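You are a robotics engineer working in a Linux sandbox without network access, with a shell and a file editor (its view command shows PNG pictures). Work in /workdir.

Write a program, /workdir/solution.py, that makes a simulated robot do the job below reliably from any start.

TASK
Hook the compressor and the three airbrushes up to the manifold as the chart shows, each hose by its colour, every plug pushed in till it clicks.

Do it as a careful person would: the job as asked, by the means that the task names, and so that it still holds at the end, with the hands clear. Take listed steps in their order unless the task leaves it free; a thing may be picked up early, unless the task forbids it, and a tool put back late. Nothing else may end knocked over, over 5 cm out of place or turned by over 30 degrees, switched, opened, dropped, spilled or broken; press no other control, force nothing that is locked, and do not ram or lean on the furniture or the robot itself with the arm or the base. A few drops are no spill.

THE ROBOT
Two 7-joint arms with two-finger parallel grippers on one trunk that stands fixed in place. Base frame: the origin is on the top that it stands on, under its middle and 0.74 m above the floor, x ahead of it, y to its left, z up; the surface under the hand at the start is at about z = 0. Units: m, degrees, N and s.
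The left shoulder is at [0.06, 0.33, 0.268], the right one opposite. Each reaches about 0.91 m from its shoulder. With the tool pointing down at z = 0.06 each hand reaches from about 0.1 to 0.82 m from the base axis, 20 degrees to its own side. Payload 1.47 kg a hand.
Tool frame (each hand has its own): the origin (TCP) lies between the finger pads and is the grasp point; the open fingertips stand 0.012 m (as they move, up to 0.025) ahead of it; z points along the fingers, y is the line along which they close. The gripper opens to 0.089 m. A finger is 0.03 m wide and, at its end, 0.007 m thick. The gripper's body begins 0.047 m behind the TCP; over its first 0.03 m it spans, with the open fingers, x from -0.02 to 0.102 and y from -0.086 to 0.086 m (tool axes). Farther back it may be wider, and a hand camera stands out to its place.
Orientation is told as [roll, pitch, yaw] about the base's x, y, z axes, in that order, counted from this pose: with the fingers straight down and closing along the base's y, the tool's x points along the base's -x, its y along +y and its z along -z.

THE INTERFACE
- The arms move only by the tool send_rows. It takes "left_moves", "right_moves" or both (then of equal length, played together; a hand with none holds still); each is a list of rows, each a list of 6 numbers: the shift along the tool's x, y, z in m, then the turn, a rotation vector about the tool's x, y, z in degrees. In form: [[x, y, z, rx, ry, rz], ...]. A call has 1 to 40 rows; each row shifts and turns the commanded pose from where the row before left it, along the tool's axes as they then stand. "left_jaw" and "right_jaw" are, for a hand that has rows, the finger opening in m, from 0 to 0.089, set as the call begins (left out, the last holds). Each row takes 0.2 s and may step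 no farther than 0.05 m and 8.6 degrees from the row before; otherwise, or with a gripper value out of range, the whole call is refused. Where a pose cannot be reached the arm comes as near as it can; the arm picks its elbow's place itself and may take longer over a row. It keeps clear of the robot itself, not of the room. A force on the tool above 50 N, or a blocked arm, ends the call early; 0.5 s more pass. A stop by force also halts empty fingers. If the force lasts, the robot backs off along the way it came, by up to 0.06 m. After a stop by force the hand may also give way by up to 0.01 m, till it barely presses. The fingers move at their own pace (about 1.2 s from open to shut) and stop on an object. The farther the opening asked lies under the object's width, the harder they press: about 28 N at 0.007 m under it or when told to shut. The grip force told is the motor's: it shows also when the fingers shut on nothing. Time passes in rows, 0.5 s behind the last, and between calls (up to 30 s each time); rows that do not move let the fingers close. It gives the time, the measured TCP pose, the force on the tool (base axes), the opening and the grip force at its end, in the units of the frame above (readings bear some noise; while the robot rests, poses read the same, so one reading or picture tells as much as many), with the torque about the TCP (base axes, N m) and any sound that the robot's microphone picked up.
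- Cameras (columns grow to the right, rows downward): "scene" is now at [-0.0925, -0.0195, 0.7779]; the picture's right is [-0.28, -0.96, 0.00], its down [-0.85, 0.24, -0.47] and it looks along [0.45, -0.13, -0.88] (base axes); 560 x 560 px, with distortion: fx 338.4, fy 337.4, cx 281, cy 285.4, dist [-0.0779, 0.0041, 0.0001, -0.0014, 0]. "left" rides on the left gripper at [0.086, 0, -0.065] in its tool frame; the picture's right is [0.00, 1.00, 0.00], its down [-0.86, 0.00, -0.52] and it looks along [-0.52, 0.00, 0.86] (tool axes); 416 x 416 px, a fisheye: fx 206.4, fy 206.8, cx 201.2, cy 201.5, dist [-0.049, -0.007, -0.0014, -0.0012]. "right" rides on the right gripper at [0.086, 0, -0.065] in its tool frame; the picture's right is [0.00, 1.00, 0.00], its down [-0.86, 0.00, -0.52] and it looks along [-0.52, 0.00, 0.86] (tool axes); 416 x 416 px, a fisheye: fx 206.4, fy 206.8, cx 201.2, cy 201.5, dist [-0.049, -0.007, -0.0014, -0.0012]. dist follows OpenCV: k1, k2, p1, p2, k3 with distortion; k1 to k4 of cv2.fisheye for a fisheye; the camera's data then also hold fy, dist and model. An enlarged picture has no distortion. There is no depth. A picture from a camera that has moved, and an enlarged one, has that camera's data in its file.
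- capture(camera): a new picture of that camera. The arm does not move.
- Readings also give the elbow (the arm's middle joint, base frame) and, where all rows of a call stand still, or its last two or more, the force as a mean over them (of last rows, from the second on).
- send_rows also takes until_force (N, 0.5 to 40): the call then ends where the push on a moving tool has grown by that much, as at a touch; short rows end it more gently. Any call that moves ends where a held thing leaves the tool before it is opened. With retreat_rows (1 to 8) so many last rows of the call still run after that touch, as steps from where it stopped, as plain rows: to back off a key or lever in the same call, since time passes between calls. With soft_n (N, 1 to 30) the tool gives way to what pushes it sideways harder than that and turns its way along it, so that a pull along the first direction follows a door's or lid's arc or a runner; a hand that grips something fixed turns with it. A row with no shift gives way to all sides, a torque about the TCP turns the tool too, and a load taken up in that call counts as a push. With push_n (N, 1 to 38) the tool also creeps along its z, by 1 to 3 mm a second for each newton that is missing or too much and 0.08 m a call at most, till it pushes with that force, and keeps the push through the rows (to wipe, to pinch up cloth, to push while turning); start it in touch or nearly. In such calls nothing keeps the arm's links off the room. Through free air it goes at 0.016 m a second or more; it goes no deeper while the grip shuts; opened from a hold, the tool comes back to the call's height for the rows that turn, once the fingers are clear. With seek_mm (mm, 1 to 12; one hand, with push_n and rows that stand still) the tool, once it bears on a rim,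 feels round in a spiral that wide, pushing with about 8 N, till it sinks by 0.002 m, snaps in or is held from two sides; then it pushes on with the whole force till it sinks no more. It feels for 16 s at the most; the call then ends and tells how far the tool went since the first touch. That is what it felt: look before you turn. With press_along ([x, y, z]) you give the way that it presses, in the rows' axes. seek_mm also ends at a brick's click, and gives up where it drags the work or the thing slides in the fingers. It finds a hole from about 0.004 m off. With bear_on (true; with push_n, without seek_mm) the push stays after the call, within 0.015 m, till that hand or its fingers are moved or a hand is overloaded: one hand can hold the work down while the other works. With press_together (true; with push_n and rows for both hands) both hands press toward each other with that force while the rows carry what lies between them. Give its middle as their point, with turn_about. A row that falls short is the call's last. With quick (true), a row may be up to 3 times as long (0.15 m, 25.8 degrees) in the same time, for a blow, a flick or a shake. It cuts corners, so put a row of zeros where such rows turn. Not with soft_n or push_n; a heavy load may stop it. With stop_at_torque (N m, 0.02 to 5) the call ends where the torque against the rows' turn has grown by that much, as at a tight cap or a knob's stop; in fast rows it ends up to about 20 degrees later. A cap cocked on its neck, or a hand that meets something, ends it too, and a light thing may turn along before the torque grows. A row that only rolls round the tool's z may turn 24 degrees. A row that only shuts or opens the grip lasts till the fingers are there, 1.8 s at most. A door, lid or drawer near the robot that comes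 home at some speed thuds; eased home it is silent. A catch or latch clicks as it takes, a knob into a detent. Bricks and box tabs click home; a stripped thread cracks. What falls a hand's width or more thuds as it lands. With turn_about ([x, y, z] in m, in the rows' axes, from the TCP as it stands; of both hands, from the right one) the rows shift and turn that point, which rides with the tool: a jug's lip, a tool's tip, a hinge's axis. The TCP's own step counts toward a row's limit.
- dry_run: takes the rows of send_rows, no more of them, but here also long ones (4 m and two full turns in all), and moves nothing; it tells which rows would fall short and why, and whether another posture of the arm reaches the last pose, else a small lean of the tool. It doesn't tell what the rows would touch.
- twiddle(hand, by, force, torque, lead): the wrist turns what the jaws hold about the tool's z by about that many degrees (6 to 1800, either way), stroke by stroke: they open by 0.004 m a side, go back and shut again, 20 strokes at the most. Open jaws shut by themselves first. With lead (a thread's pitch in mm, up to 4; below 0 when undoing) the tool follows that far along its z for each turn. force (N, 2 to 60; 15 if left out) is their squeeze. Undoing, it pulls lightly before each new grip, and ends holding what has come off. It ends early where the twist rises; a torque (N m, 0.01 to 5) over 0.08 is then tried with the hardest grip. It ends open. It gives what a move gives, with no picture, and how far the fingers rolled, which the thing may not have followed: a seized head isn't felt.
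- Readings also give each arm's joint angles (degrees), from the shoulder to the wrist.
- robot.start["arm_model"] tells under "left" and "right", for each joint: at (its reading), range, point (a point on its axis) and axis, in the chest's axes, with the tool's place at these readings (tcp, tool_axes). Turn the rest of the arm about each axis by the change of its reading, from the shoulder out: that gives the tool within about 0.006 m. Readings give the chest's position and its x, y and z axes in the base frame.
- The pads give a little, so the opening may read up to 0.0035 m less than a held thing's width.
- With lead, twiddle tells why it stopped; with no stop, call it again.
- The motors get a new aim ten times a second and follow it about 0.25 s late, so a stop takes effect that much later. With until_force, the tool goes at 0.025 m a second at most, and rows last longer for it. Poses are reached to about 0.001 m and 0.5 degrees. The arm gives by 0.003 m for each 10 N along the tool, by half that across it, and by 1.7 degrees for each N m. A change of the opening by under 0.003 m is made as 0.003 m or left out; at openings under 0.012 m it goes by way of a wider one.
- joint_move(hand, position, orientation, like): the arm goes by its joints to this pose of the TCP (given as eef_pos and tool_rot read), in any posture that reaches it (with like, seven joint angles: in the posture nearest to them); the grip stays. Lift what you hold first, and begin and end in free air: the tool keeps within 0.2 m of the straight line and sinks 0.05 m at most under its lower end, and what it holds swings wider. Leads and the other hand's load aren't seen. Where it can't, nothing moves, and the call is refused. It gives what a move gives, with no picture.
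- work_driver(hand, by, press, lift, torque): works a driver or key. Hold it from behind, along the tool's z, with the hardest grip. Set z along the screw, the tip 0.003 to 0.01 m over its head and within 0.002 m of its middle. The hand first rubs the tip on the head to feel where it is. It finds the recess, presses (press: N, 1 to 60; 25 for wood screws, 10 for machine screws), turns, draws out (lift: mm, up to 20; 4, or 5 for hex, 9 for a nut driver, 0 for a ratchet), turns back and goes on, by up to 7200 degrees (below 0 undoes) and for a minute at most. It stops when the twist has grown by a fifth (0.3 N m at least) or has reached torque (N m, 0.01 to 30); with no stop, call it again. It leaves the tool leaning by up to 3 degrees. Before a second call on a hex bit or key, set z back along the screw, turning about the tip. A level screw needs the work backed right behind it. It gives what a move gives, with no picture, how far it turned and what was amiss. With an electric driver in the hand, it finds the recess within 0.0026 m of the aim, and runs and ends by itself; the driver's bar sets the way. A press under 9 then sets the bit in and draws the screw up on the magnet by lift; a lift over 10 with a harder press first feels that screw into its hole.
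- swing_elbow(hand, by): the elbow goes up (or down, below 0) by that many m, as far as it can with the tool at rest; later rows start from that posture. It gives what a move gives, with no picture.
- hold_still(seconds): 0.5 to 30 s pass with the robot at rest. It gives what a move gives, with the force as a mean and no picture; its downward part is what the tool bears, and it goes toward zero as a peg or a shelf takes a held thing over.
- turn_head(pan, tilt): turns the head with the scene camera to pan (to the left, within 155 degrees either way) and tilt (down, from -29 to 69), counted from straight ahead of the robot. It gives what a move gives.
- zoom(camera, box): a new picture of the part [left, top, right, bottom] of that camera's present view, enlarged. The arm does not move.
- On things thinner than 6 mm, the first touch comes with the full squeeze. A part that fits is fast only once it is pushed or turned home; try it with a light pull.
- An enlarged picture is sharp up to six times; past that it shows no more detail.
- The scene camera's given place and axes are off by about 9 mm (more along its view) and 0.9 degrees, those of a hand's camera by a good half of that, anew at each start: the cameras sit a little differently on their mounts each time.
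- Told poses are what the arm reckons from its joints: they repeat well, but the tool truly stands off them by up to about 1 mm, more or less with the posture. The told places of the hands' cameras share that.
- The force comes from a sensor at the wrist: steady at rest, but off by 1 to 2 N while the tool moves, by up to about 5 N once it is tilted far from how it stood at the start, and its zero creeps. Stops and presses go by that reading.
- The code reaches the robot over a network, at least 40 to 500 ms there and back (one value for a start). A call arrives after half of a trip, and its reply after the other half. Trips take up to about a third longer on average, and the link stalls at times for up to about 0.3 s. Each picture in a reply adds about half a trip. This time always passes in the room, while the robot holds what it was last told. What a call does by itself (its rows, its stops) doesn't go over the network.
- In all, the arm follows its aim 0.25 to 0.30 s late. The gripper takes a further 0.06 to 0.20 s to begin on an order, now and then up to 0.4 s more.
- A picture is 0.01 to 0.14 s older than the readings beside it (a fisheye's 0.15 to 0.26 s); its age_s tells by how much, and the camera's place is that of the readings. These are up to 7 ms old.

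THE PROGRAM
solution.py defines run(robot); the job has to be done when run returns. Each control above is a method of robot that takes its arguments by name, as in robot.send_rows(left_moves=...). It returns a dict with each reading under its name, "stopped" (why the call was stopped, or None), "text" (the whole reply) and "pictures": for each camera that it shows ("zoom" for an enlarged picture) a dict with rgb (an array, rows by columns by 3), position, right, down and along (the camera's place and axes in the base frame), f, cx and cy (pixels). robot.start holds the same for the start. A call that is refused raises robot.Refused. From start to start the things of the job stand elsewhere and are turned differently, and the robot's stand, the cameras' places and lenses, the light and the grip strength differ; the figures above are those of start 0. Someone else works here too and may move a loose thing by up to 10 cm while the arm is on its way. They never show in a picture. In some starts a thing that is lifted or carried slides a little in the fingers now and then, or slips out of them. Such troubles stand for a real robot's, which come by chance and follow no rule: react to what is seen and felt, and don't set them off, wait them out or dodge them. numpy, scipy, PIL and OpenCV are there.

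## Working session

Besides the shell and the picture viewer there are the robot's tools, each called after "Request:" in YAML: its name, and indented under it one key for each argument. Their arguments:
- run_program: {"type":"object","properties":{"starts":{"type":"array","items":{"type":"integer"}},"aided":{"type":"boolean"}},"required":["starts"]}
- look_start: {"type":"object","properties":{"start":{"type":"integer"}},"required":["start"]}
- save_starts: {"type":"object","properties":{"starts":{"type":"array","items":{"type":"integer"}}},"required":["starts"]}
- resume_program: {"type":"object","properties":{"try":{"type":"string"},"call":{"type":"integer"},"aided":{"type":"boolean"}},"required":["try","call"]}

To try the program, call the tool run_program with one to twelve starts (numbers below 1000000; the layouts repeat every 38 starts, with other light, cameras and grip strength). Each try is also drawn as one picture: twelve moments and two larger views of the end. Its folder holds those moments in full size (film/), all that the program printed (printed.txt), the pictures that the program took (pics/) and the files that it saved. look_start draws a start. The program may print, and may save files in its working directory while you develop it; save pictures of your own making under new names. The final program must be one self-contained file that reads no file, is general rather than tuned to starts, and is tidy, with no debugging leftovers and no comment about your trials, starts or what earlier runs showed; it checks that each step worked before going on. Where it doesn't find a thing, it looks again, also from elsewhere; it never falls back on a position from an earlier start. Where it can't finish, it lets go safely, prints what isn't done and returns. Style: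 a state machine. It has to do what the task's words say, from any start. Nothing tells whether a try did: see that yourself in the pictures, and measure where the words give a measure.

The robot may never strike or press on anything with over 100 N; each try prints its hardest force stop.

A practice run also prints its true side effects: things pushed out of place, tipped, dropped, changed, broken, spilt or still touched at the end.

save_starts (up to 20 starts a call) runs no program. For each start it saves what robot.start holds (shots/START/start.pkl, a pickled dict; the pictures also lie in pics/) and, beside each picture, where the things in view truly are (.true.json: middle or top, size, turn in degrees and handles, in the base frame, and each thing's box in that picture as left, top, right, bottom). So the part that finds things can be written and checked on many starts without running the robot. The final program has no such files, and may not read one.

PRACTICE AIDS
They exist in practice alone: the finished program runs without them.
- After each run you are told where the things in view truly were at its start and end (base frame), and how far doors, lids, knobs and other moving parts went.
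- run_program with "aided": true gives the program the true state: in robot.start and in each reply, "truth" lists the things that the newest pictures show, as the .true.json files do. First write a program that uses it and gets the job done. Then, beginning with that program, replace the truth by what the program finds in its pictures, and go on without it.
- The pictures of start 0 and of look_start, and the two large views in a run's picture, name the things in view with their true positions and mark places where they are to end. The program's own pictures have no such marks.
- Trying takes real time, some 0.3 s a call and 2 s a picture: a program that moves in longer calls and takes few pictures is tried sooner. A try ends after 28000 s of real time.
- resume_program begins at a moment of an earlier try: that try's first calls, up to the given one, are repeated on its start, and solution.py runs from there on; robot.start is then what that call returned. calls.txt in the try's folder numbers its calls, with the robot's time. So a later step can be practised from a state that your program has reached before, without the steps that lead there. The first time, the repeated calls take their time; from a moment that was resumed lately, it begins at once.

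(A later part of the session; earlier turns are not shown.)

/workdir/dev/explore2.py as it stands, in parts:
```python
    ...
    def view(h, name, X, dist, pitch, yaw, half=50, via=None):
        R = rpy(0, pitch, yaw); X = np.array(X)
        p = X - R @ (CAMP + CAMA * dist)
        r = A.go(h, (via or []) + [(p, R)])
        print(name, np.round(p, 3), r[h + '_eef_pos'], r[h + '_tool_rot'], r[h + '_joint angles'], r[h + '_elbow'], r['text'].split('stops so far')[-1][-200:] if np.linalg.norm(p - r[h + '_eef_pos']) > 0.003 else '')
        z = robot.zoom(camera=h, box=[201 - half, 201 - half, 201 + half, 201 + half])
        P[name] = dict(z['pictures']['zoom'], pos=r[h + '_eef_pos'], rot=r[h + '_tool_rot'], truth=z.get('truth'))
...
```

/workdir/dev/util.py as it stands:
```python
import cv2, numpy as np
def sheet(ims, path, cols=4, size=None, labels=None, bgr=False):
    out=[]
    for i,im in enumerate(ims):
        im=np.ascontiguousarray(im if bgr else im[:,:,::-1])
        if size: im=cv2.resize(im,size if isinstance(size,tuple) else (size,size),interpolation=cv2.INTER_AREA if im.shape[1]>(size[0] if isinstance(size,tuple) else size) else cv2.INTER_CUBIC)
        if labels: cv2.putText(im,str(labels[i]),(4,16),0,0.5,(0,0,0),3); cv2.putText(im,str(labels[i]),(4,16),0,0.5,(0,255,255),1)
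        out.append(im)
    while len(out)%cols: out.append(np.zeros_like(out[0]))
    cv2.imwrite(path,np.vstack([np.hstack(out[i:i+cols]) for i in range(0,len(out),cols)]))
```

```bash
cd /workdir; mkdir -p src; cat > src/a_geometry.py <<'EOF'
"""Hooks a compressor and three airbrushes up to a manifold, as the chart on the bench shows."""
import copy
import math

import cv2
import numpy as np
from scipy import ndimage
from scipy.optimize import least_squares
from scipy.spatial.transform import Rotation

HANDS = ("left", "right")
UP = np.array([0.0, 0.0, 1.0])
TOOL_DOWN = np.diag([-1.0, 1.0, -1.0])


# ---------------------------------------------------------------- geometry

def unit(v):
    v = np.asarray(v, float)
    return v / np.linalg.norm(v, axis=-1, keepdims=True)


def heading(yaw):
    return np.array([math.cos(math.radians(yaw)), math.sin(math.radians(yaw)), 0.0])


def yaw_of(v):
    return math.degrees(math.atan2(v[1], v[0]))


def wrap(angle, middle=0.0):
    return (angle - middle + 180.0) % 360.0 - 180.0 + middle


def turn(vector):
    """Matrix of a rotation vector given in radians."""
    return cv2.Rodrigues(np.asarray(vector, float))[0]


def tool_axes(roll=0.0, pitch=0.0, yaw=0.0):
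    return Rotation.from_euler("xyz", [roll, pitch, yaw], degrees=True).as_matrix() @ TOOL_DOWN


def tool_angles(axes):
    return Rotation.from_matrix(axes @ TOOL_DOWN).as_euler("xyz", degrees=True)


class View:
    """A picture with the camera that took it."""

    def __init__(self, picture):
        self.rgb = picture.get("rgb")
        self.place = np.array(picture["position"], float)
        u, _, vt = np.linalg.svd(np.array([picture["right"], picture["down"], picture["along"]], float).T)
        self.axes = u @ vt
        self.focal = np.array([picture["f"], picture.get("fy", picture["f"])], float)
        self.centre = np.array([picture["cx"], picture["cy"]], float)
        self.model = picture.get("model")
        self.dist = np.array(picture.get("dist", ()), float)

    def moved(self, rotation, shift):
        """The same picture, with the camera carried by x -> rotation x + shift."""
        other = copy.copy(self)
        other.place = rotation @ self.place + shift
        other.axes = rotation @ self.axes
        return other

    def project(self, points):
        c = (np.asarray(points, float) - self.place) @ self.axes
        if self.model == "fisheye":
            r = np.hypot(c[..., 0], c[..., 1]) + 1e-12
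            t = np.arctan2(r, c[..., 2])
            gain = t * np.polyval(np.r_[self.dist[::-1], 1.0], t * t) / r
            return c[..., :2] * gain[..., None] * self.focal + self.centre
        x, y = (c[..., i] / np.maximum(c[..., 2], 1e-4) for i in (0, 1))
        if self.dist.size:
            k1, k2, p1, p2, k3 = self.dist
            r2 = np.minimum(x * x + y * y, 3.0)
            gain = 1 + r2 * (k1 + r2 * (k2 + r2 * k3))
            x, y = (x * gain + 2 * p1 * x * y + p2 * (r2 + 2 * x * x),
                    y * gain + p1 * (r2 + 2 * y * y) + 2 * p2 * x * y)
        return np.stack([x, y], -1) * self.focal + self.centre

    def rays(self, pixels):
        pixels = np.asarray(pixels, float)
        flat = ((pixels - self.centre) / self.focal).reshape(-1, 1, 2)
        if self.model == "fisheye":
            flat = cv2.fisheye.undistortPoints(flat, np.eye(3), self.dist)
        elif self.dist.size:
            flat = cv2.undistortPoints(flat, np.eye(3), self.dist)
        rays = unit(np.c_[flat.reshape(-1, 2), np.ones(len(flat))]) @ self.axes.T
        return rays.reshape(pixels.shape[:-1] + (3,))

    def at_height(self, pixels, z):
        rays = self.rays(pixels)
        return self.place + rays * ((z - self.place[2]) / rays[..., 2])[..., None]

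    def scale(self, point):
        """Pixels to the metre at that point."""
        return self.focal[0] / max((np.asarray(point) - self.place) @ self.axes[:, 2], 1e-3)


class Chain:
    """Kinematics of one arm."""

    def __init__(self, model, chest):
        self.zero = np.radians(model["at"])
        self.limits = np.array(model["range"], float)
        self.points = np.array(model["point"]) + chest
        self.axes = unit(model["axis"])
        self.tcp = np.array(model["tcp"]) + chest
        self.tool = np.array(model["tool_axes"]).T
        self.side = np.sign(self.points[0, 1])
        self.shoulder = self.points[1]

    def frames(self, joints):
        """Point and axis of each joint, and the tool's place and axes."""
        rotation, shift = np.eye(3), np.zeros(3)
        points, axes = np.empty((7, 3)), np.empty((7, 3))
        for i, angle in enumerate(np.radians(joints) - self.zero):
            points[i] = rotation @ self.points[i] + shift
            axes[i] = rotation @ self.axes[i]
            rotation = rotation @ turn(self.axes[i] * angle)
            shift = points[i] - rotation @ self.points[i]
        return points, axes, rotation @ self.tcp + shift, rotation @ self.tool

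    def solve(self, place, axes, seed):
        """Joint angles near the seed that reach the pose with the seed's upper-arm roll, or None."""
        joints = np.array(seed, float)
        free = [0, 1, 3, 4, 5, 6]
        for _ in range(30):
            points, spins, tcp, tool = self.frames(joints)
            error = np.r_[place - tcp, 0.2 * cv2.Rodrigues(axes @ tool.T)[0].ravel()]
            if np.linalg.norm(error) < 5e-4:
                return joints
            jacobian = np.c_[np.cross(spins, tcp - points), 0.2 * spins].T[:, free]
            step = np.degrees(jacobian.T @ np.linalg.solve(jacobian @ jacobian.T + 1e-4 * np.eye(6), error))
            joints[free] += step * min(1.0, 25.0 / max(np.abs(step).max(), 1e-9))
        return None

    def slack(self, joints):
        """Degrees left to the nearest joint limit."""
        return float(np.minimum(joints - self.limits[:, 0], self.limits[:, 1] - joints).min())

    def balls(self, joints):
        """Spheres (x, y, z, radius) that hold the arm from its shoulder to its flange."""
        points, axes, tcp, tool = self.frames(joints)
        shoulder, elbow, wrist, flange = points[1], points[3], points[4], points[6]
        balls = []
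        for share, bulge in ((0.0, 0.075), (0.3, 0.07), (0.6, 0.02), (0.85, 0.0)):
            middle = shoulder + share * (points[2] - shoulder)
            balls += [np.r_[middle + sign * bulge * axes[1], 0.055] for sign in (-1, 1)]
        for share, bulge in ((0.0, 0.085), (0.2, 0.08), (0.4, 0.04), (0.6, 0.0), (0.8, 0.02), (1.0, 0.03)):
            middle = elbow + share * (wrist - elbow)
            spin = axes[3] if share < 0.5 else axes[5]
            balls += [np.r_[middle + sign * bulge * spin, 0.055] for sign in (-1, 1)]
        balls += [np.r_[flange - back * tool[:, 2], 0.05] for back in (0.0, 0.05, 0.1)]
        return np.array(balls)
EOF
cat > dev/collect1.py <<'EOF'

import pickle
class Bot:
    def __init__(s, robot):
        s.robot = robot; s.last = robot.start
        s.chain = {h: Chain(robot.start['arm_model'][h], np.array(robot.start['chest position'])) for h in HANDS}
        s.mount = {}
        for h in HANDS:
            p, R = s.pose(h); s.mount[h] = View(robot.start['pictures'][h]).moved(R.T, -R.T @ p)
    def pose(s, h): return np.array(s.last[h + '_eef_pos']), tool_axes(*s.last[h + '_tool_rot'])
    def rows(s, h, way, step=0.045, spin=8.0):
        p, R = s.pose(h); out = []
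        for q, S in way:
            q = np.array(q, float); rv = Rotation.from_matrix(R.T @ S).as_rotvec(degrees=True)
            n = max(1, math.ceil(np.linalg.norm(q - p) / step), math.ceil(np.linalg.norm(rv) / spin))
            d = (q - p) / n; dR = turn(np.radians(rv / n))
            for i in range(n):
                out.append([float(x) for x in list(R.T @ d) + list(rv / n)]); R = R @ dR
            p = q
        return out
    def go(s, ways, jaw=None, step=0.045, hold=0, **kw):
        rows = {h: s.rows(h, w, step) for h, w in ways.items()}
        n = max(len(r) for r in rows.values()) + hold
        a = {h + '_moves': r + [[0.0] * 6] * (n - len(r)) for h, r in rows.items()}
        if jaw is not None: a.update({h + '_jaw': jaw for h in ways})
        s.last = s.robot.send_rows(**a, **kw)
        for h in ways:
            q = s.last[h + '_joint angles']; b = s.chain[h].balls(q)
            print(h, np.round(ways[h][-1][0], 3), 'err %.4f' % np.linalg.norm(s.pose(h)[0] - ways[h][-1][0]), s.last[h + '_tool_rot'], q, 'ymax %.3f' % (b[:, 1] + b[:, 3]).max(), s.last['stopped'] or '')
    def zoom(s, cam, view, pts, pad=0):
        uv = view.project(np.array(pts)); lo, hi = uv.min(0) - pad, uv.max(0) + pad
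        c = (lo + hi) / 2; r = (hi - lo).max() / 2; n = view.rgb.shape[0]
        c = np.clip(c, r, n - r)
        z = s.robot.zoom(camera=cam, box=[int(c[0] - r), int(c[1] - r), int(c[0] + r), int(c[1] + r)])
        o = dict(z['pictures']['zoom'], truth=z.get('truth'), cam=cam)
        if cam != 'scene': o.update(pos=s.last[cam + '_eef_pos'], rot=s.last[cam + '_tool_rot'], width=s.last[cam + '_width'])
        return o
    def hz(s, h, X, pad):
        p, R = s.pose(h); return s.zoom(h, s.mount[h].moved(R, p), [X], pad)

def run(robot):
    A = Bot(robot); P = {}
    A.go({'left': [((0.40, 0.31, 0.27), tool_axes(0, 0, 60))], 'right': [((0.36, -0.52, 0.3), tool_axes(0, 0, -70))]}, jaw=0.03)
    A.last = robot.turn_head(pan=-8, tilt=58)
    r = robot.capture(camera='scene'); P['scene'] = dict(r['pictures']['scene'], truth=r['truth']); V = View(P['scene'])
    T = r['truth']; T = T['things'] if isinstance(T, dict) else T
    B = np.array([t['centre'] for t in T if t['name'] == 'blue airbrush'][0])
    C = [t for t in T if 'compr' in t['name']][0]
    P['L'] = A.zoom('scene', V, [(0.12, 0.48, 0), (0.12, -0.1, 0), (0.7, 0.45, 0), (0.7, -0.1, 0.1)])
    P['R'] = A.zoom('scene', V, [(0.12, -0.66, 0), (0.12, -0.05, 0), (0.62, -0.66, 0), (0.6, -0.05, 0.2)])
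    P['chart'] = A.zoom('scene', V, [(0.55, -0.58, 0.1), (0.55, 0.2, 0.1), (0.7, -0.58, 0.38), (0.7, 0.2, 0.38)])
    P['man'] = A.zoom('scene', V, [B + (-0.05, 0.17, -0.1), B + (-0.05, 0.43, -0.1)])
    P['ab'] = A.zoom('scene', V, [B + (-0.02, -0.14, 0), B + (-0.02, 0.14, 0)])
    P['comp'] = A.zoom('scene', V, [np.array(C['centre']) + (0, -0.15, 0), np.array(C['centre']) + (0, 0.15, 0)])
    for h in HANDS:
        p, R = A.pose(h)
        P['fing' + h] = A.hz(h, p + R @ [0, 0, 0.0], 62)
        r = robot.capture(camera=h); P['full' + h] = dict(r['pictures'][h], truth=r['truth'], pos=A.last[h + '_eef_pos'], rot=A.last[h + '_tool_rot'], width=A.last[h + '_width'], cam=h)
    plugs = [t for t in T if 'plug' in t['name']]
    def visit(h, t, n):
        c = np.array(t['centre']); yaw = wrap(t['yaw'] + 90, 90 if h == 'left' else -90)
        yaw = (yaw - (90 if h == 'left' else -90) + 90) % 180 - 90 + (90 if h == 'left' else -90)
        R = tool_axes(0, 0, yaw); g = c + 0.02 * heading(yaw) 
        A.go({h: [((g[0], g[1], 0.2), R), ((g[0], g[1], 0.11), R)]})
        P['plug' + n] = A.hz(h, c, 45)
        return c, yaw, R
    for h, sg in (('left', 1), ('right', -1)):
        ok = [t for t in plugs if (t['centre'][1] > 0) == (h == 'left') and t['centre'][0] < B[0] - 0.13 and t['centre'][1] < 0.3 and math.hypot(t['centre'][0] - 0.06, t['centre'][1] - 0.33 * sg) > 0.27]
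        for i, t in enumerate(ok[:2]):
            c, yaw, R = visit(h, t, h + str(i))
        if ok:
            p, R = A.pose(h)
            A.go({h: [((p[0], p[1], 0.2), R), ((0.40, 0.31, 0.27), tool_axes(0, 0, 60)) if h == 'left' else ((0.33, -0.35, 0.2), tool_axes(0, 0, -30))]})
    h = 'right'
    S = B + (-0.043, 0, -0.01)
    A.go({h: [(S + (-0.06, 0, 0.15), tool_axes(0, 0, -10)), (S + (-0.06, 0, 0.05), tool_axes())]})
    P['sab'] = A.hz(h, S, 35)
    S = np.array([B[0] - 0.043, B[1] + 0.33, 0.055])
    A.go({h: [(S + (-0.06, 0, 0.05), tool_axes())]})
    P['sman'] = A.hz(h, S, 35)
    yaw = C['yaw'] + 90; S = np.array(C['centre']) - 0.095 * heading(yaw); S[2] = 0.055
    way = [(S - 0.08 * heading(yaw) + (0, 0, 0.14), tool_axes(0, -15, yaw))]
    print(robot.dry_run(right_moves=A.rows(h, way, 1.0, 180))['text'])
    A.go({h: [(A.pose(h)[0] + (0, 0, 0.08), tool_axes())] + way})
    P['scomp'] = A.hz(h, S + 0.02 * heading(yaw), 55)
    P['B'] = B; P['C'] = C
    pickle.dump(P, open('P.pkl', 'wb'))
EOF
cat src/a_geometry.py dev/collect1.py > solution.py
```

```text
(no output)
```

Request:
run_program:
  starts: [4,18]
  aided: true

```text
start 4: the program ran to its end; ended at 23 s after 26 calls; force stops 0; side effects: none; picture: runs/009_start4/film.png
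truly, at the start (base frame, m): black airbrush hose middle [0.432, 0.13, 0.004]; black hose plug middle [0.411, 0.352, 0.007], turned 5.0 degrees; black hose plug middle [0.453, -0.092, 0.007], turned 5.0 degrees; pink airbrush hose middle [0.367, -0.081, 0.005]; pink hose plug middle [0.359, 0.214, 0.007], turned 5.0 degrees; pink hose plug middle [0.411, -0.373, 0.007], turned 20.0 degrees; blue airbrush hose middle [0.331, 0.041, 0.005]; blue hose plug middle [0.298, 0.337, 0.007], turned 7.0 degrees; blue hose plug middle [0.332, -0.255, 0.008], turned -14.0 degrees; teal airbrush hose middle [0.251, 0.09, 0.003]; teal hose plug middle [0.288, 0.431, 0.007], turned -7.0 degrees; teal hose plug middle [0.215, -0.251, 0.007], turned -6.0 degrees; blue airbrush middle [0.518, -0.255, 0.103], turned -90.0 degrees; pink airbrush middle [0.518, -0.17, 0.103], turned -90.0 degrees; teal airbrush middle [0.518, -0.34, 0.103], turned -90.0 degrees; hook-up chart middle [0.658, -0.173, 0.188], turned -89.0 degrees
truly, at the end (base frame, m): black airbrush hose middle [0.432, 0.13, 0.004]; black hose plug middle [0.411, 0.352, 0.007], turned 5.0 degrees; black hose plug middle [0.453, -0.092, 0.007], turned 5.0 degrees; pink airbrush hose middle [0.367, -0.081, 0.005]; pink hose plug middle [0.359, 0.214, 0.007], turned 5.0 degrees; pink hose plug middle [0.411, -0.373, 0.007], turned 20.0 degrees; blue airbrush hose middle [0.331, 0.041, 0.005]; blue hose plug middle [0.298, 0.337, 0.007], turned 7.0 degrees; blue hose plug middle [0.332, -0.255, 0.008], turned -14.0 degrees; teal airbrush hose middle [0.251, 0.09, 0.003]; teal hose plug middle [0.288, 0.431, 0.007], turned -7.0 degrees; teal hose plug middle [0.215, -0.251, 0.007], turned -6.0 degrees; bench compressor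 middle [0.588, 0.329, 0.061], turned -58.0 degrees; pink airbrush middle [0.518, -0.17, 0.103], turned -90.0 degrees; hook-up chart middle [0.658, -0.173, 0.188], turned -89.0 degrees; blue airbrush middle [0.518, -0.255, 0.103], turned -90.0 degrees
left [0.4  0.31 0.27] err 0.0003 [0.0, 0.0, 60.2] [39.1, -31.3, -29.3, 135.0, -15.4, 73.5, -101.9] ymax 0.556 
right [ 0.36 -0.52  0.3 ] err 0.0006 [0.2, 0.1, -70.2] [40.7, -47.8, -51.2, 125.8, -35.1, 88.9, -108.3] ymax -0.218 
left [0.357 0.234 0.11 ] err 0.0002 [0.4, -0.2, 94.9] [34.8, -20.2, -17.8, 157.5, -9.0, 42.5, -60.4] ymax 0.510 
left [0.4  0.31 0.27] err 0.0016 [-0.5, -0.2, 59.9] [39.1, -32.1, -29.4, 135.4, -15.8, 73.3, -102.0] ymax 0.559 
right [ 0.327 -0.274  0.11 ] err 0.0008 [-0.2, -0.1, -104.0] [38.8, -32.7, -30.1, 164.4, -21.8, 46.9, -47.9] ymax -0.216 
right [ 0.33 -0.35  0.2 ] err 0.0006 [0.2, 0.2, -29.8] [49.1, -56.8, -44.4, 153.0, -36.6, 77.4, -120.1] ymax -0.226 
right [ 0.415 -0.255  0.143] err 0.0015 [-0.4, 0.1, -0.4] [79.9, -31.8, -65.4, 143.7, -35.5, 56.6, -139.8] ymax -0.204 
right [0.415 0.075 0.105] err 0.0016 [0.0, -0.1, -0.1] [173.9, -41.6, -114.8, 107.8, -44.0, 60.4, -102.2] ymax 0.126 
right hand would fall short: row 1 (row 1: joint 1 at its end (1 is at the shoulder); short by 0.122 m and 23.0 degrees; no clear posture reaches the last pose from here; it does with the tool turned by [3.0, 14.0, 3.0] degrees about the base axes)
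right [0.44  0.236 0.195] err 0.1098 [1.2, -5.0, 10.6] [175.5, -58.4, -93.3, 93.5, -63.2, 83.1, -103.3] ymax 0.172

start 18: the program ran to its end; ended at 31 s after 30 calls; force stops 0; side effects: none; picture: runs/009_start18/film.png
truly, at the start (base frame, m): black airbrush hose middle [0.414, -0.111, 0.004]; black hose plug middle [0.427, 0.112, 0.007], turned -3.0 degrees; black hose plug middle [0.401, -0.333, 0.007], turned -3.0 degrees; pink airbrush hose middle [0.354, -0.208, 0.004]; pink hose plug middle [0.351, 0.09, 0.007], turned 1.0 degrees; pink hose plug middle [0.358, -0.506, 0.007], turned 1.0 degrees; blue airbrush hose middle [0.282, -0.243, 0.004]; blue hose plug middle [0.273, 0.055, 0.007], turned 2.0 degrees; blue hose plug middle [0.292, -0.541, 0.007], turned 2.0 degrees; teal airbrush hose middle [0.223, -0.209, 0.003]; teal hose plug middle [0.239, 0.134, 0.007], turned -3.0 degrees; teal hose plug middle [0.208, -0.552, 0.007], turned -3.0 degrees; pink airbrush middle [0.518, -0.32, 0.103], turned -90.0 degrees; bench compressor middle [0.598, 0.083, 0.061], turned -116.0 degrees; blue airbrush middle [0.518, -0.405, 0.103], turned -90.0 degrees; teal airbrush middle [0.518, -0.49, 0.103], turned -90.0 degrees
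truly, at the end (base frame, m): black airbrush hose middle [0.414, -0.111, 0.004]; black hose plug middle [0.427, 0.112, 0.007], turned -3.0 degrees; black hose plug middle [0.401, -0.333, 0.007], turned -3.0 degrees; pink airbrush hose middle [0.354, -0.208, 0.004]; pink hose plug middle [0.351, 0.09, 0.007], turned 1.0 degrees; pink hose plug middle [0.358, -0.506, 0.007], turned 1.0 degrees; blue airbrush hose middle [0.282, -0.243, 0.004]; blue hose plug middle [0.273, 0.055, 0.007], turned 2.0 degrees; blue hose plug middle [0.292, -0.541, 0.007], turned 2.0 degrees; teal airbrush hose middle [0.223, -0.209, 0.003]; teal hose plug middle [0.239, 0.134, 0.007], turned -3.0 degrees; bench compressor middle [0.598, 0.083, 0.061], turned -116.0 degrees
left [0.4  0.31 0.27] err 0.0005 [-0.1, 0.0, 59.9] [11.5, -27.1, -6.9, 135.5, -3.3, 71.4, -113.7] ymax 0.493 
right [ 0.36 -0.52  0.3 ] err 0.0013 [0.1, 0.3, -69.9] [45.6, -52.1, -52.6, 125.1, -38.5, 92.3, -105.2] ymax -0.222 
left [0.351 0.11  0.11 ] err 0.0006 [0.3, -0.2, 91.3] [17.2, -9.2, 20.1, 147.7, 4.9, 41.5, -55.3] ymax 0.457 
left [0.272 0.075 0.11 ] err 0.0003 [0.0, 0.1, 91.7] [24.2, -17.2, 26.9, 154.2, 11.7, 41.7, -47.0] ymax 0.460 
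left [0.4  0.31 0.27] err 0.0014 [-0.5, 0.3, 60.1] [15.9, -27.7, -11.0, 135.7, -4.9, 71.2, -112.2] ymax 0.504 
right [ 0.358 -0.526  0.11 ] err 0.0012 [-0.3, 0.0, -89.3] [45.8, -46.4, -77.0, 145.3, -53.3, 62.0, -83.9] ymax -0.223 
right [ 0.293 -0.561  0.11 ] err 0.0009 [0.1, -0.2, -88.0] [30.0, -54.8, -72.9, 150.4, -57.9, 67.4, -92.7] ymax -0.210 
right [ 0.33 -0.35  0.2 ] err 0.0003 [-0.2, -0.5, -30.0] [52.7, -59.9, -46.0, 152.9, -39.7, 80.1, -116.6] ymax -0.229 
right [ 0.415 -0.405  0.143] err 0.0016 [0.3, 0.1, 0.1] [69.2, -55.1, -72.8, 141.6, -54.9, 72.6, -149.3] ymax -0.248 
right [ 0.415 -0.075  0.105] err 0.0019 [-0.2, 0.0, -0.1] [135.5, -35.0, -95.7, 130.5, -44.2, 55.1, -112.1] ymax -0.024 
right hand would fall short: row 1 (row 1: joint 1 at its end (1 is at the shoulder); short by 0.06 m and 7.0 degrees; another posture of the arm reaches the last pose)
right [0.441 0.16  0.195] err 0.0011 [0.0, -15.0, -26.0] [97.8, 43.7, -58.6, 83.3, 23.5, 67.6, -113.4] ymax 0.239
```

```bash
cd /workdir; ls runs
```

```text
002_start1
003_start0
004_start0
005_start0
006_start0
007_start0
008_start0
009_start18
009_start4
```

```bash
cd /workdir; python3 -c "
import sys; sys.path.insert(0,'dev')
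from util import *; import pickle
P=pickle.load(open('runs/009_start18/P.pkl','rb'))
K=['L','R','chart','man','ab','comp','fingleft','fingright','plugleft0','sab','sman','scomp']
sheet([P[k]['rgb'] for k in K],'v/a.png',4,430,K)
"
```

```text
(no output)
```

View /workdir/v/a.png

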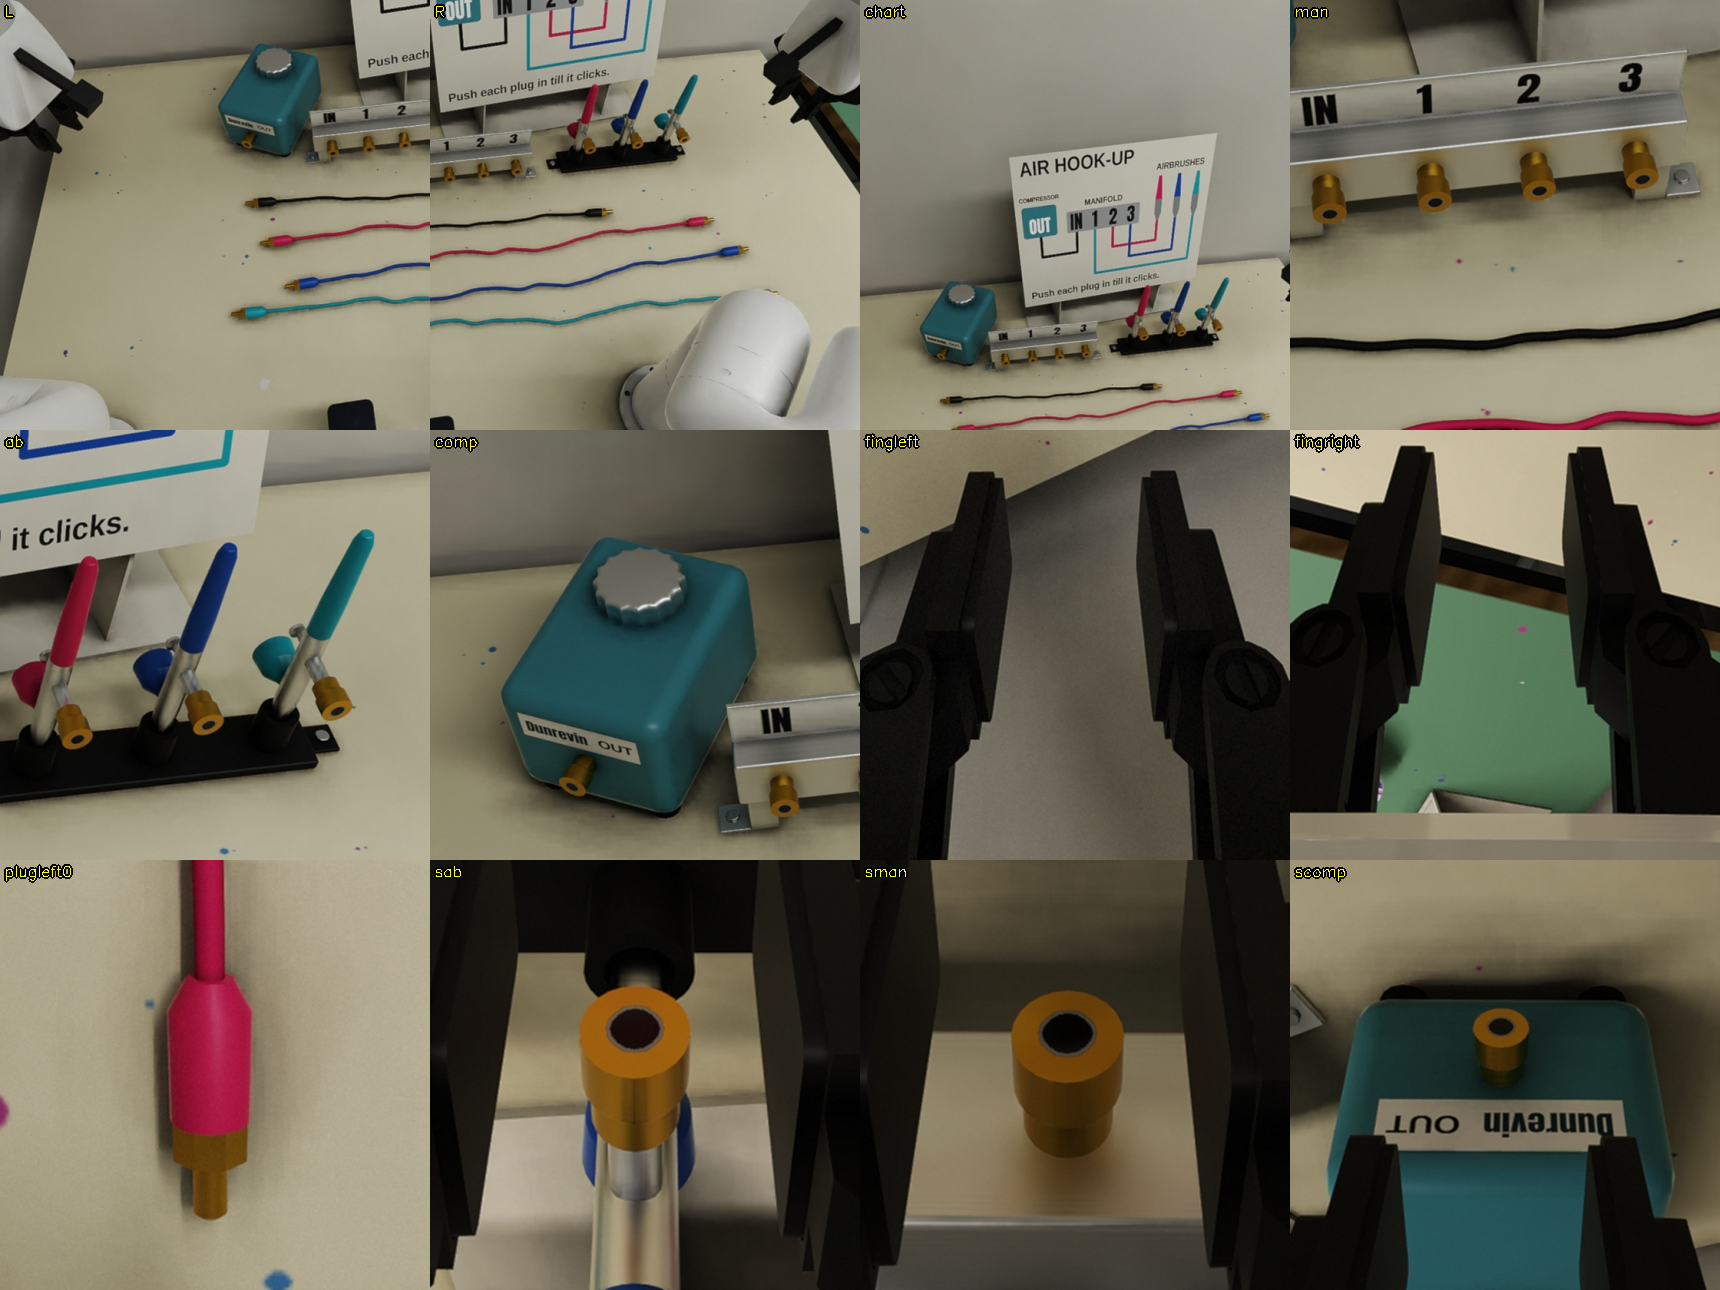

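```bash
cd /workdir; python3 - <<'EOF'
s=open('src/a_geometry.py').read()
a=s.index('    def solve(self, place, axes, seed):'); b=s.index('    def slack(self')
s=s[:a]+'''    def solve(self, place, axes, seed, held):
        """Joint angles near the seed that reach the pose while one joint is held, or None."""
        joints = np.array(seed, float)
        free = [i for i in range(7) if i != held]
        for _ in range(25):
            points, spins, tcp, tool = self.frames(joints)
            error = np.r_[place - tcp, 0.2 * cv2.Rodrigues(axes @ tool.T)[0].ravel()]
            if np.linalg.norm(error) < 5e-4:
                return joints
            jacobian = np.c_[np.cross(spins, tcp - points), 0.2 * spins].T[:, free]
            step = np.degrees(jacobian.T @ np.linalg.solve(jacobian @ jacobian.T + 1e-4 * np.eye(6), error))
            joints[free] += step * min(1.0, 25.0 / max(np.abs(step).max(), 1e-9))
        return None

    def postures(self, place, yaw, axes):
        """Postures that reach a pose, from the one with the elbow on top outward, each with its swing.

        The last joint counts the whole turn that the yaw tells, so it may lie beyond its range.
        """
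        bearing = yaw_of(place - 0.25 * axes[:, 2] - self.shoulder)
        seed = [-self.side * bearing, 10.0, 0.0, 125.0, 0.0, 45.0, -180.0 + self.side * (yaw - bearing)]
        first = self.solve(place, axes, seed, 2)
        if first is None:
            return []
        found = [(0.0, first)]
        for way in (-1, 1):
            joints = first
            for swing in range(10, 70, 10):
                joints = self.solve(place, axes, joints + np.eye(7)[6] * 10 * way, 6)
                if joints is None:
                    break
                found.append((swing, joints))
        return found

'''+s[b:]
s+='''

def tip_reach(opening):
    """How far the fingertips stand ahead of the TCP."""
    return math.sqrt(0.055 ** 2 - (opening / 2 - 0.009) ** 2) - 0.030


def gripper_balls(place, axes, opening):
    """Spheres (x, y, z, radius) that hold the gripper and its camera."""
    half, tip = opening / 2, tip_reach(opening)
    finger = [(x, half + 0.0035, tip - back, 0.0035) for x in (-0.0115, 0.0, 0.0115) for back in (0.0035, 0.015)]
    finger += [(x, half + out, tip - back, radius) for x in (-0.009, 0.009)
               for out, back, radius in ((0.007, 0.027, 0.007), (0.007, 0.038, 0.007),
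                                         (0.016, 0.05, 0.009), (0.026, 0.061, 0.009))]
    finger += [(0.0, 0.036, -0.062, 0.02), (0.0, 0.02, -0.1, 0.036)]
    body = [(0.0, 0.0, -0.067, 0.022), (0.0, 0.0, -0.14, 0.042),
            (0.086, 0.0, -0.068, 0.022), (0.073, 0.0, -0.1, 0.018), (0.055, 0.0, -0.135, 0.018)]
    balls = np.array(finger + [(x, -y, z, r) for x, y, z, r in finger] + body)
    return np.c_[balls[:, :3] @ axes.T + place, balls[:, 3]]


class Box:
    """An upright box, given by its spans in a frame that is turned about the vertical."""

    def __init__(self, origin, yaw, along, across, height):
        self.origin = np.array([origin[0], origin[1], 0.0])
        self.axes = np.array([heading(yaw), heading(yaw + 90), UP]).T
        self.low, self.high = np.array([along, across, height], float).T

    def gap(self, balls):
        local = (balls[:, :3] - self.origin) @ self.axes
        out = np.maximum(self.low - local, local - self.high)
        return float((np.linalg.norm(np.maximum(out, 0), axis=1) + np.minimum(out.max(1), 0) - balls[:, 3]).min())

    def corners(self):
        picks = np.array([(i, j, k) for i in (0, 1) for j in (0, 1) for k in (0, 1)])
        return np.where(picks, self.high, self.low) @ self.axes.T + self.origin


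def least_gap(boxes, balls):
    return min((box.gap(balls) for box in boxes), default=1.0)


def gap_between(balls, others):
    apart = np.linalg.norm(balls[:, None, :3] - others[None, :, :3], axis=2)
    return float((apart - balls[:, None, 3] - others[None, :, 3]).min())
'''
open('src/a_geometry.py','w').write(s)
c=open('dev/collect1.py').read()
c=c[:c.index('def run(robot)')]
c+='''
def jm(A, h, p, ang, wall=0.54):
    p = np.array(p, float); R = tool_axes(*ang); ch = A.chain[h]
    best = None
    for sw, q in ch.postures(p, ang[2], R):
        b = ch.balls(q); cl = wall - (b[:, 1] + b[:, 3]).max()
        cost = sw + 4 * max(0, 20 - ch.slack(q)) + 2000 * max(0, 0.06 - cl)
        if ch.slack(q) > 3 and (best is None or cost < best[0]): best = (cost, q)
    if best is None: print('no posture', h, p, ang); return False
    t = A.last['clock']
    try:
        A.last = A.robot.joint_move(hand=h, position=[float(x) for x in p], orientation=[float(x) for x in tool_angles(R)], like=[float(x) for x in best[1]])
    except A.robot.Refused as e:
        print('refused', h, p, ang, e); return False
    q = np.array(A.last[h + '_joint angles'])
    print('jm', h, p.round(3), ang, 'dt %.1f' % (A.last['clock'] - t), 'err %.4f' % np.linalg.norm(A.pose(h)[0] - p), 'dq %.1f' % np.abs(q - best[1]).max(), q, A.last['stopped'] or '')
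    return True

def run(robot):
    A = Bot(robot); P = {}
    jm(A, 'left', (0.40, 0.31, 0.27), (0, 0, 80)); jm(A, 'right', (0.34, -0.52, 0.28), (0, 0, -90))
    A.last = robot.send_rows(left_moves=[[0] * 6] * 2, right_moves=[[0] * 6] * 2, left_jaw=0.03, right_jaw=0.03)
    A.last = robot.turn_head(pan=-8, tilt=58)
    r = robot.capture(camera='scene'); P['scene'] = dict(r['pictures']['scene'], truth=r['truth']); V = View(P['scene'])
    T = r['truth']
    B = np.array([t['centre'] for t in T if t['name'] == 'blue airbrush'][0])
    C = [t for t in T if 'compr' in t['name']][0]
    P['B'] = B; P['C'] = C
    P['L'] = A.zoom('scene', V, [(0.12, 0.48, 0), (0.12, -0.1, 0), (0.7, 0.45, 0), (0.7, -0.1, 0.1)])
    P['R'] = A.zoom('scene', V, [(0.12, -0.66, 0), (0.12, -0.05, 0), (0.62, -0.66, 0), (0.6, -0.05, 0.2)])
    P['chart'] = A.zoom('scene', V, [B + (0.1, -0.15, 0.05), B + (0.1, 0.42, 0.05)])
    P['man'] = A.zoom('scene', V, [B + (-0.05, 0.16, -0.05), B + (-0.05, 0.44, -0.05)])
    P['ab'] = A.zoom('scene', V, [B + (-0.02, -0.14, 0), B + (-0.02, 0.14, 0)])
    P['comp'] = A.zoom('scene', V, [np.array(C['centre']) + (0, -0.15, 0), np.array(C['centre']) + (0, 0.15, 0)])
    P['parkright'] = A.hz('right', (0.24, -0.52, 0), 95)
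    P['parkleft'] = A.hz('left', (0.27, 0.3, 0), 95)
    jm(A, 'left', (0.35, 0.15, 0.2), (0, 0, 80)); jm(A, 'right', (0.33, -0.37, 0.22), (0, 0, -90))
    for h in HANDS:
        p, R = A.pose(h); P['fing' + h] = A.hz(h, p + R @ [0, 0, 0.008], 62)
    def look(h, name, S, ang, dist=0.2, pad=35):
        R = tool_axes(*ang); p = S - R @ (np.array([0.086, 0, -0.065]) + dist * unit([-0.45, 0, 0.89]))
        if jm(A, h, p, ang): P[name] = dict(A.hz(h, S, pad), S=S)
    S = np.array([B[0] - 0.043, B[1] + 0.33, 0.055])
    for i, ang in enumerate([(0, -10, 45), (0, -35, 10), (0, -10, -15)]): look('left', 'sleft%d' % i, S, ang)
    jm(A, 'left', (0.35, 0.15, 0.2), (0, 0, 50)); jm(A, 'left', (0.40, 0.31, 0.27), (0, 0, 80))
    S = B + (-0.043, 0, -0.01)
    jm(A, 'right', (0.32, -0.33, 0.22), (0, 0, -45))
    look('right', 'sright3', S, (0, -20, -15))
    S = np.array([B[0] - 0.043, B[1] + 0.27, 0.055])
    for i, ang in enumerate([(0, -10, -45), (0, -35, -10), (0, -10, 15)]): look('right', 'sright%d' % i, S, ang)
    yaw = C['yaw'] + 90; S = np.array(C['centre']) - 0.095 * heading(yaw); S[2] = 0.055
    if jm(A, 'right', S - 0.11 * heading(yaw) + (0, 0, 0.14), (15, -15, yaw)):
        P['scomp'] = dict(A.hz('right', S + 0.02 * heading(yaw), 55), S=S)
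    pickle.dump(P, open('P.pkl', 'wb'))
'''
open('dev/collect2.py','w').write(c)
EOF
cat src/a_geometry.py dev/collect2.py > solution.py; python3 - <<'EOF'
import sys,pickle,time; sys.path.insert(0,'/workdir')
from solution import *
s=pickle.load(open('/workdir/shots/0/start.pkl','rb'))
np.set_printoptions(precision=1,suppress=True)
for h,p,ang in [('left',(0.4,0.31,0.27),(0,0,80)),('right',(0.45,-0.49,0.11),(0,0,0))]:
    ch=Chain(s['arm_model'][h],np.array(s['chest position'])); t=time.time()
    L=ch.postures(np.array(p),ang[2],tool_axes(*ang)); print(time.time()-t)
    for sw,q in L: b=ch.balls(q); print(sw,q,round((b[:,1]+b[:,3]).max(),3))
EOF
```

```text
0.0072138309478759766
0.0 [  3.4 -26.7   0.  135.5  -0.   71.2 -96.6] 0.475
10 [ -22.1  -28.9   21.3  135.2   10.6   72.3 -106.6] 0.455
20 [ -43.1  -35.1   37.3  134.5   21.1   75.6 -116.6] 0.44
30 [ -59.4  -44.3   47.5  133.4   31.4   81.4 -126.6] 0.423
40 [ -72.9  -56.3   52.7  131.9   41.4   90.2 -136.6] 0.407
50 [ -85.6  -70.8   53.4  130.1   51.   102.7 -146.6] 0.391
60 [ -99.7  -87.4   49.1  127.9   59.9  119.2 -156.6] 0.398
10 [ 28.9 -28.9 -21.3 135.3 -10.6  72.3 -86.6] 0.532
20 [ 49.8 -35.1 -37.3 134.6 -21.1  75.6 -76.6] 0.584
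30 [ 66.1 -44.3 -47.5 133.4 -31.4  81.4 -66.6] 0.629
40 [ 79.6 -56.3 -52.7 131.9 -41.5  90.2 -56.6] 0.661
50 [ 92.4 -70.9 -53.4 130.1 -51.  102.7 -46.6] 0.67
60 [106.5 -87.4 -49.1 127.9 -59.9 119.2 -36.6] 0.666
0.012385368347167969
0.0 [ -22.3    1.3    0.   136.8   -0.    41.9 -202.3] -0.206
10 [  59.1    9.1  -81.7  136.5   13.3   42.9 -212.3] -0.178
20 [  62.7   19.   -86.   135.7   26.8   46.2 -222.3] -0.137
30 [  63.3   31.1  -88.4  134.3   40.6   52.6 -232.3] -0.096
40 [  62.7   47.7  -91.9  132.4   55.3   64.1 -242.3] -0.058
50 [  58.8   77.4  -99.7  130.1   74.2   89.2 -252.3] -0.051
10 [-103.7    9.1   81.6  136.5  -13.3   42.9 -192.3] -0.257
20 [-107.3   19.    86.   135.7  -26.8   46.2 -182.3] -0.253
30 [-107.9   31.1   88.4  134.3  -40.6   52.6 -172.3] -0.252
40 [-107.3   47.7   91.9  132.4  -55.3   64.1 -162.3] -0.253
50 [-103.4   77.4   99.7  130.1  -74.2   89.1 -152.3] -0.258
```

Request:
run_program:
  starts: [0,12]
  aided: true

```text
start 0: the program ran to its end; ended at 32 s after 36 calls; force stops 0; side effects: none; picture: runs/010_start0/film.png
truly, at the start (base frame, m): black airbrush hose middle [0.306, -0.003, 0.006]; black hose plug middle [0.404, 0.192, 0.007], turned -17.0 degrees; black hose plug middle [0.151, -0.157, 0.008], turned -64.0 degrees; pink airbrush hose middle [0.333, -0.123, 0.004]; pink hose plug middle [0.299, 0.171, 0.007], turned 7.0 degrees; pink hose plug middle [0.369, -0.417, 0.007], turned 2.0 degrees; blue airbrush hose middle [0.327, -0.283, 0.005]; blue hose plug middle [0.395, 0.005, 0.007], turned -9.0 degrees; blue hose plug middle [0.291, -0.575, 0.007], turned 6.0 degrees; teal airbrush hose middle [0.202, -0.104, 0.003]; teal hose plug middle [0.185, 0.239, 0.007], turned 3.0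 degrees; teal hose plug middle [0.219, -0.447, 0.007], turned 3.0 degrees; pink airbrush middle [0.468, -0.27, 0.103], turned -90.0 degrees; blue airbrush middle [0.468, -0.355, 0.103], turned -90.0 degrees; hook-up chart middle [0.608, -0.23, 0.188], turned -93.0 degrees; teal airbrush middle [0.468, -0.44, 0.103], turned -90.0 degrees
truly, at the end (base frame, m): black airbrush hose middle [0.306, -0.003, 0.006]; black hose plug middle [0.404, 0.192, 0.007], turned -17.0 degrees; black hose plug middle [0.151, -0.157, 0.008], turned -64.0 degrees; pink airbrush hose middle [0.333, -0.123, 0.004]; pink hose plug middle [0.299, 0.171, 0.007], turned 7.0 degrees; pink hose plug middle [0.369, -0.417, 0.007], turned 2.0 degrees; blue airbrush hose middle [0.327, -0.283, 0.005]; blue hose plug middle [0.395, 0.005, 0.007], turned -9.0 degrees; blue hose plug middle [0.291, -0.575, 0.007], turned 6.0 degrees; teal airbrush hose middle [0.202, -0.104, 0.003]; teal hose plug middle [0.185, 0.239, 0.007], turned 3.0 degrees; teal hose plug middle [0.219, -0.447, 0.007], turned 3.0 degrees; bench compressor middle [0.621, 0.13, 0.061], turned -90.0 degrees; hook-up chart middle [0.608, -0.23, 0.188], turned -93.0 degrees; pink airbrush middle [0.468, -0.27, 0.103], turned -90.0 degrees
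jm left [0.4  0.31 0.27] (0, 0, 80) dt 1.7 err 0.0011 dq 1.1 [  4.5 -26.8  -1.1 135.6  -0.5  71.1 -96.3] 
jm right [ 0.34 -0.52  0.28] (0, 0, -90) dt 2.8 err 0.0004 dq 1.9 [ -32.3  -27.3   -1.5  134.3   -0.8   73.  -123.3] 
jm left [0.35 0.15 0.2 ] (0, 0, 80) dt 2.4 err 0.0005 dq 0.5 [  6.4 -25.3  23.6 144.2  11.5  59.9 -77.9] 
jm right [ 0.33 -0.37  0.22] (0, 0, -90) dt 1.3 err 0.0006 dq 1.3 [ -9.5 -40.3   1.3 152.7   0.5  67.6 -98.7] 
jm left [ 0.408 -0.042  0.166] (0, -10, 45) dt 2.0 err 0.0005 dq 0.4 [ 50.9  12.1  -0.3 112.6 -11.7  57.1 -77.8] 
jm left [ 0.357 -0.037  0.146] (0, -35, 10) dt 1.6 err 0.0008 dq 3.1 [ 59.2   2.7   3.1 133.9 -51.8  44.4 -69.2] 
jm left [ 0.402 -0.019  0.166] (0, -10, -15) dt 2.4 err 0.0006 dq 0.9 [  48.2    2.3   -0.9  127.6   -7.9   41.6 -142.3] 
jm left [0.35 0.15 0.2 ] (0, 0, 50) dt 1.7 err 0.0005 dq 1.5 [   7.4  -25.6   22.6  144.7   11.4   59.4 -107.8] 
jm left [0.4  0.31 0.27] (0, 0, 80) dt 1.7 err 0.0012 dq 0.3 [  3.7 -26.6  -0.3 135.2  -0.2  71.4 -96.6] 
jm right [ 0.32 -0.33  0.22] (0, 0, -45) dt 1.5 err 0.0005 dq 1.6 [   1.6  -43.9   -1.5  154.7   -0.9   69.  -134.1] 
jm right [ 0.384 -0.344  0.198] (0, -20, -15) dt 1.4 err 0.0007 dq 1.8 [   1.6  -43.3   -1.8  164.5   -9.8   39.9 -158.4] 
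jm right [ 0.408 -0.068  0.166] (0, -10, -45) dt 2.4 err 0.0005 dq 4.2 [ 37.   -2.5   4.1 131.1 -12.5  51.3 -86. ] 
jm right [ 0.357 -0.073  0.146] (0, -35, -10) dt 1.8 err 0.0005 dq 1.8 [ 50.  -14.5   1.8 153.  -55.7  37.  -74. ] 
jm right [ 0.402 -0.091  0.166] (0, -10, 15) dt 2.5 err 0.0004 dq 0.4 [ 3.650e+01 -1.130e+01 -1.000e-01  1.428e+02 -6.100e+00  3.920e+01
 -1.542e+02] 
jm right [0.416 0.13  0.195] (15, -15, 0.0) dt 1.6 err 0.0007 dq 2.0 [  50.8   10.5    2.   117.1   -5.1   31.7 -125.6]

start 12: the program ran to its end; ended at 44 s after 36 calls; force stops 0; side effects: none; picture: runs/010_start12/film.png
truly, at the start (base frame, m): black airbrush hose middle [0.33, 0.125, 0.004]; black hose plug middle [0.314, 0.348, 0.007], turned 4.0 degrees; black hose plug middle [0.346, -0.097, 0.007], turned 4.0 degrees; pink airbrush hose middle [0.279, 0.04, 0.004]; pink hose plug middle [0.273, 0.338, 0.007], turned 1.0 degrees; pink hose plug middle [0.287, -0.258, 0.007], turned 1.0 degrees; blue airbrush hose middle [0.241, -0.134, 0.004]; blue hose plug middle [0.217, 0.163, 0.007], turned 5.0 degrees; blue hose plug middle [0.266, -0.431, 0.007], turned 5.0 degrees; teal airbrush hose middle [0.166, -0.134, 0.003]; teal hose plug middle [0.151, 0.209, 0.007], turned 2.0 degrees; teal hose plug middle [0.181, -0.476, 0.007], turned 2.0 degrees; pink airbrush middle [0.418, -0.17, 0.103], turned -90.0 degrees; hook-up chart middle [0.564, -0.158, 0.188], turned -93.0 degrees; blue airbrush middle [0.418, -0.255, 0.103], turned -90.0 degrees; teal airbrush middle [0.418, -0.34, 0.103], turned -90.0 degrees
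truly, at the end (base frame, m): black airbrush hose middle [0.33, 0.125, 0.004]; black hose plug middle [0.314, 0.348, 0.007], turned 4.0 degrees; black hose plug middle [0.346, -0.097, 0.007], turned 4.0 degrees; pink airbrush hose middle [0.279, 0.04, 0.004]; pink hose plug middle [0.273, 0.338, 0.007], turned 1.0 degrees; pink hose plug middle [0.287, -0.258, 0.007], turned 1.0 degrees; blue airbrush hose middle [0.241, -0.134, 0.004]; blue hose plug middle [0.217, 0.163, 0.007], turned 5.0 degrees; blue hose plug middle [0.266, -0.431, 0.007], turned 5.0 degrees; teal airbrush hose middle [0.166, -0.134, 0.003]; teal hose plug middle [0.151, 0.209, 0.007], turned 2.0 degrees; teal hose plug middle [0.181, -0.476, 0.007], turned 2.0 degrees; bench compressor middle [0.52, 0.273, 0.061], turned -55.0 degrees; pink airbrush middle [0.418, -0.17, 0.103], turned -90.0 degrees; hook-up chart middle [0.564, -0.158, 0.188], turned -93.0 degrees; blue airbrush middle [0.418, -0.255, 0.103], turned -90.0 degrees
jm left [0.4  0.31 0.27] (0, 0, 80) dt 2.1 err 0.0006 dq 0.4 [  3.7 -26.6  -0.4 135.4  -0.2  71.3 -96.6] 
jm right [ 0.34 -0.52  0.28] (0, 0, -90) dt 2.8 err 0.0007 dq 2.0 [ -32.2  -27.5   -1.8  134.4   -0.7   73.  -123.6] 
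jm left [0.35 0.15 0.2 ] (0, 0, 80) dt 6.0 err 0.0004 dq 0.4 [  6.2 -25.4  23.8 144.2  11.4  59.9 -77.8] 
jm right [ 0.33 -0.37  0.22] (0, 0, -90) dt 1.6 err 0.0003 dq 1.1 [ -9.5 -40.6   1.1 152.8   0.6  67.5 -99.1] 
jm left [0.358 0.058 0.166] (0, -10, 45) dt 2.8 err 0.0006 dq 2.3 [ 44.7  -7.7   2.3 136.5 -12.5  52.2 -80.4] 
jm left [0.307 0.063 0.146] (0, -35, 10) dt 2.4 err 0.0003 dq 1.5 [ 60.1 -18.3   1.5 155.7 -51.9  43.1 -69.2] 
jm left [0.352 0.081 0.166] (0, -10, -15) dt 3.1 err 0.0002 dq 0.3 [  42.6  -17.8   -0.2  148.6   -7.3   40.5 -147.4] 
jm left [0.35 0.15 0.2 ] (0, 0, 50) dt 2.3 err 0.0004 dq 1.5 [   7.4  -25.3   22.5  144.3   11.1   59.7 -107.3] 
jm left [0.4  0.31 0.27] (0, 0, 80) dt 2.3 err 0.0009 dq 0.2 [ 3.500e+00 -2.680e+01 -1.000e-01  1.355e+02  2.000e-01  7.120e+01
 -9.670e+01] 
jm right [ 0.32 -0.33  0.22] (0, 0, -45) dt 1.8 err 0.0004 dq 1.5 [   1.5  -43.6   -1.2  154.6   -1.    68.9 -133.9] 
jm right [ 0.334 -0.244  0.198] (0, -20, -15) dt 1.6 err 0.0005 dq 0.5 [  25.4  -51.     0.5  167.   -16.9   49.8 -129.7] 
jm right [0.358 0.032 0.166] (0, -10, -45) dt 2.7 err 0.0013 dq 4.3 [ 50.4   5.3   4.3 121.3 -12.3  55.7 -73.3] 
jm right [0.307 0.027 0.146] (0, -35, -10) dt 2.3 err 0.0004 dq 11.1 [ 57.4  -2.3  11.  139.2 -49.3  47.  -65.8] 
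jm right [0.352 0.009 0.166] (0, -10, 15) dt 2.9 err 0.0008 dq 0.7 [  52.    -5.    -0.7  135.9   -9.1   41.2 -137.3] 
jm right [0.352 0.155 0.195] (15, -15, 35.0) dt 2.8 err 0.0006 dq 1.1 [  -4.8   18.6   64.7  119.2  -14.3   33.6 -150.8]
```

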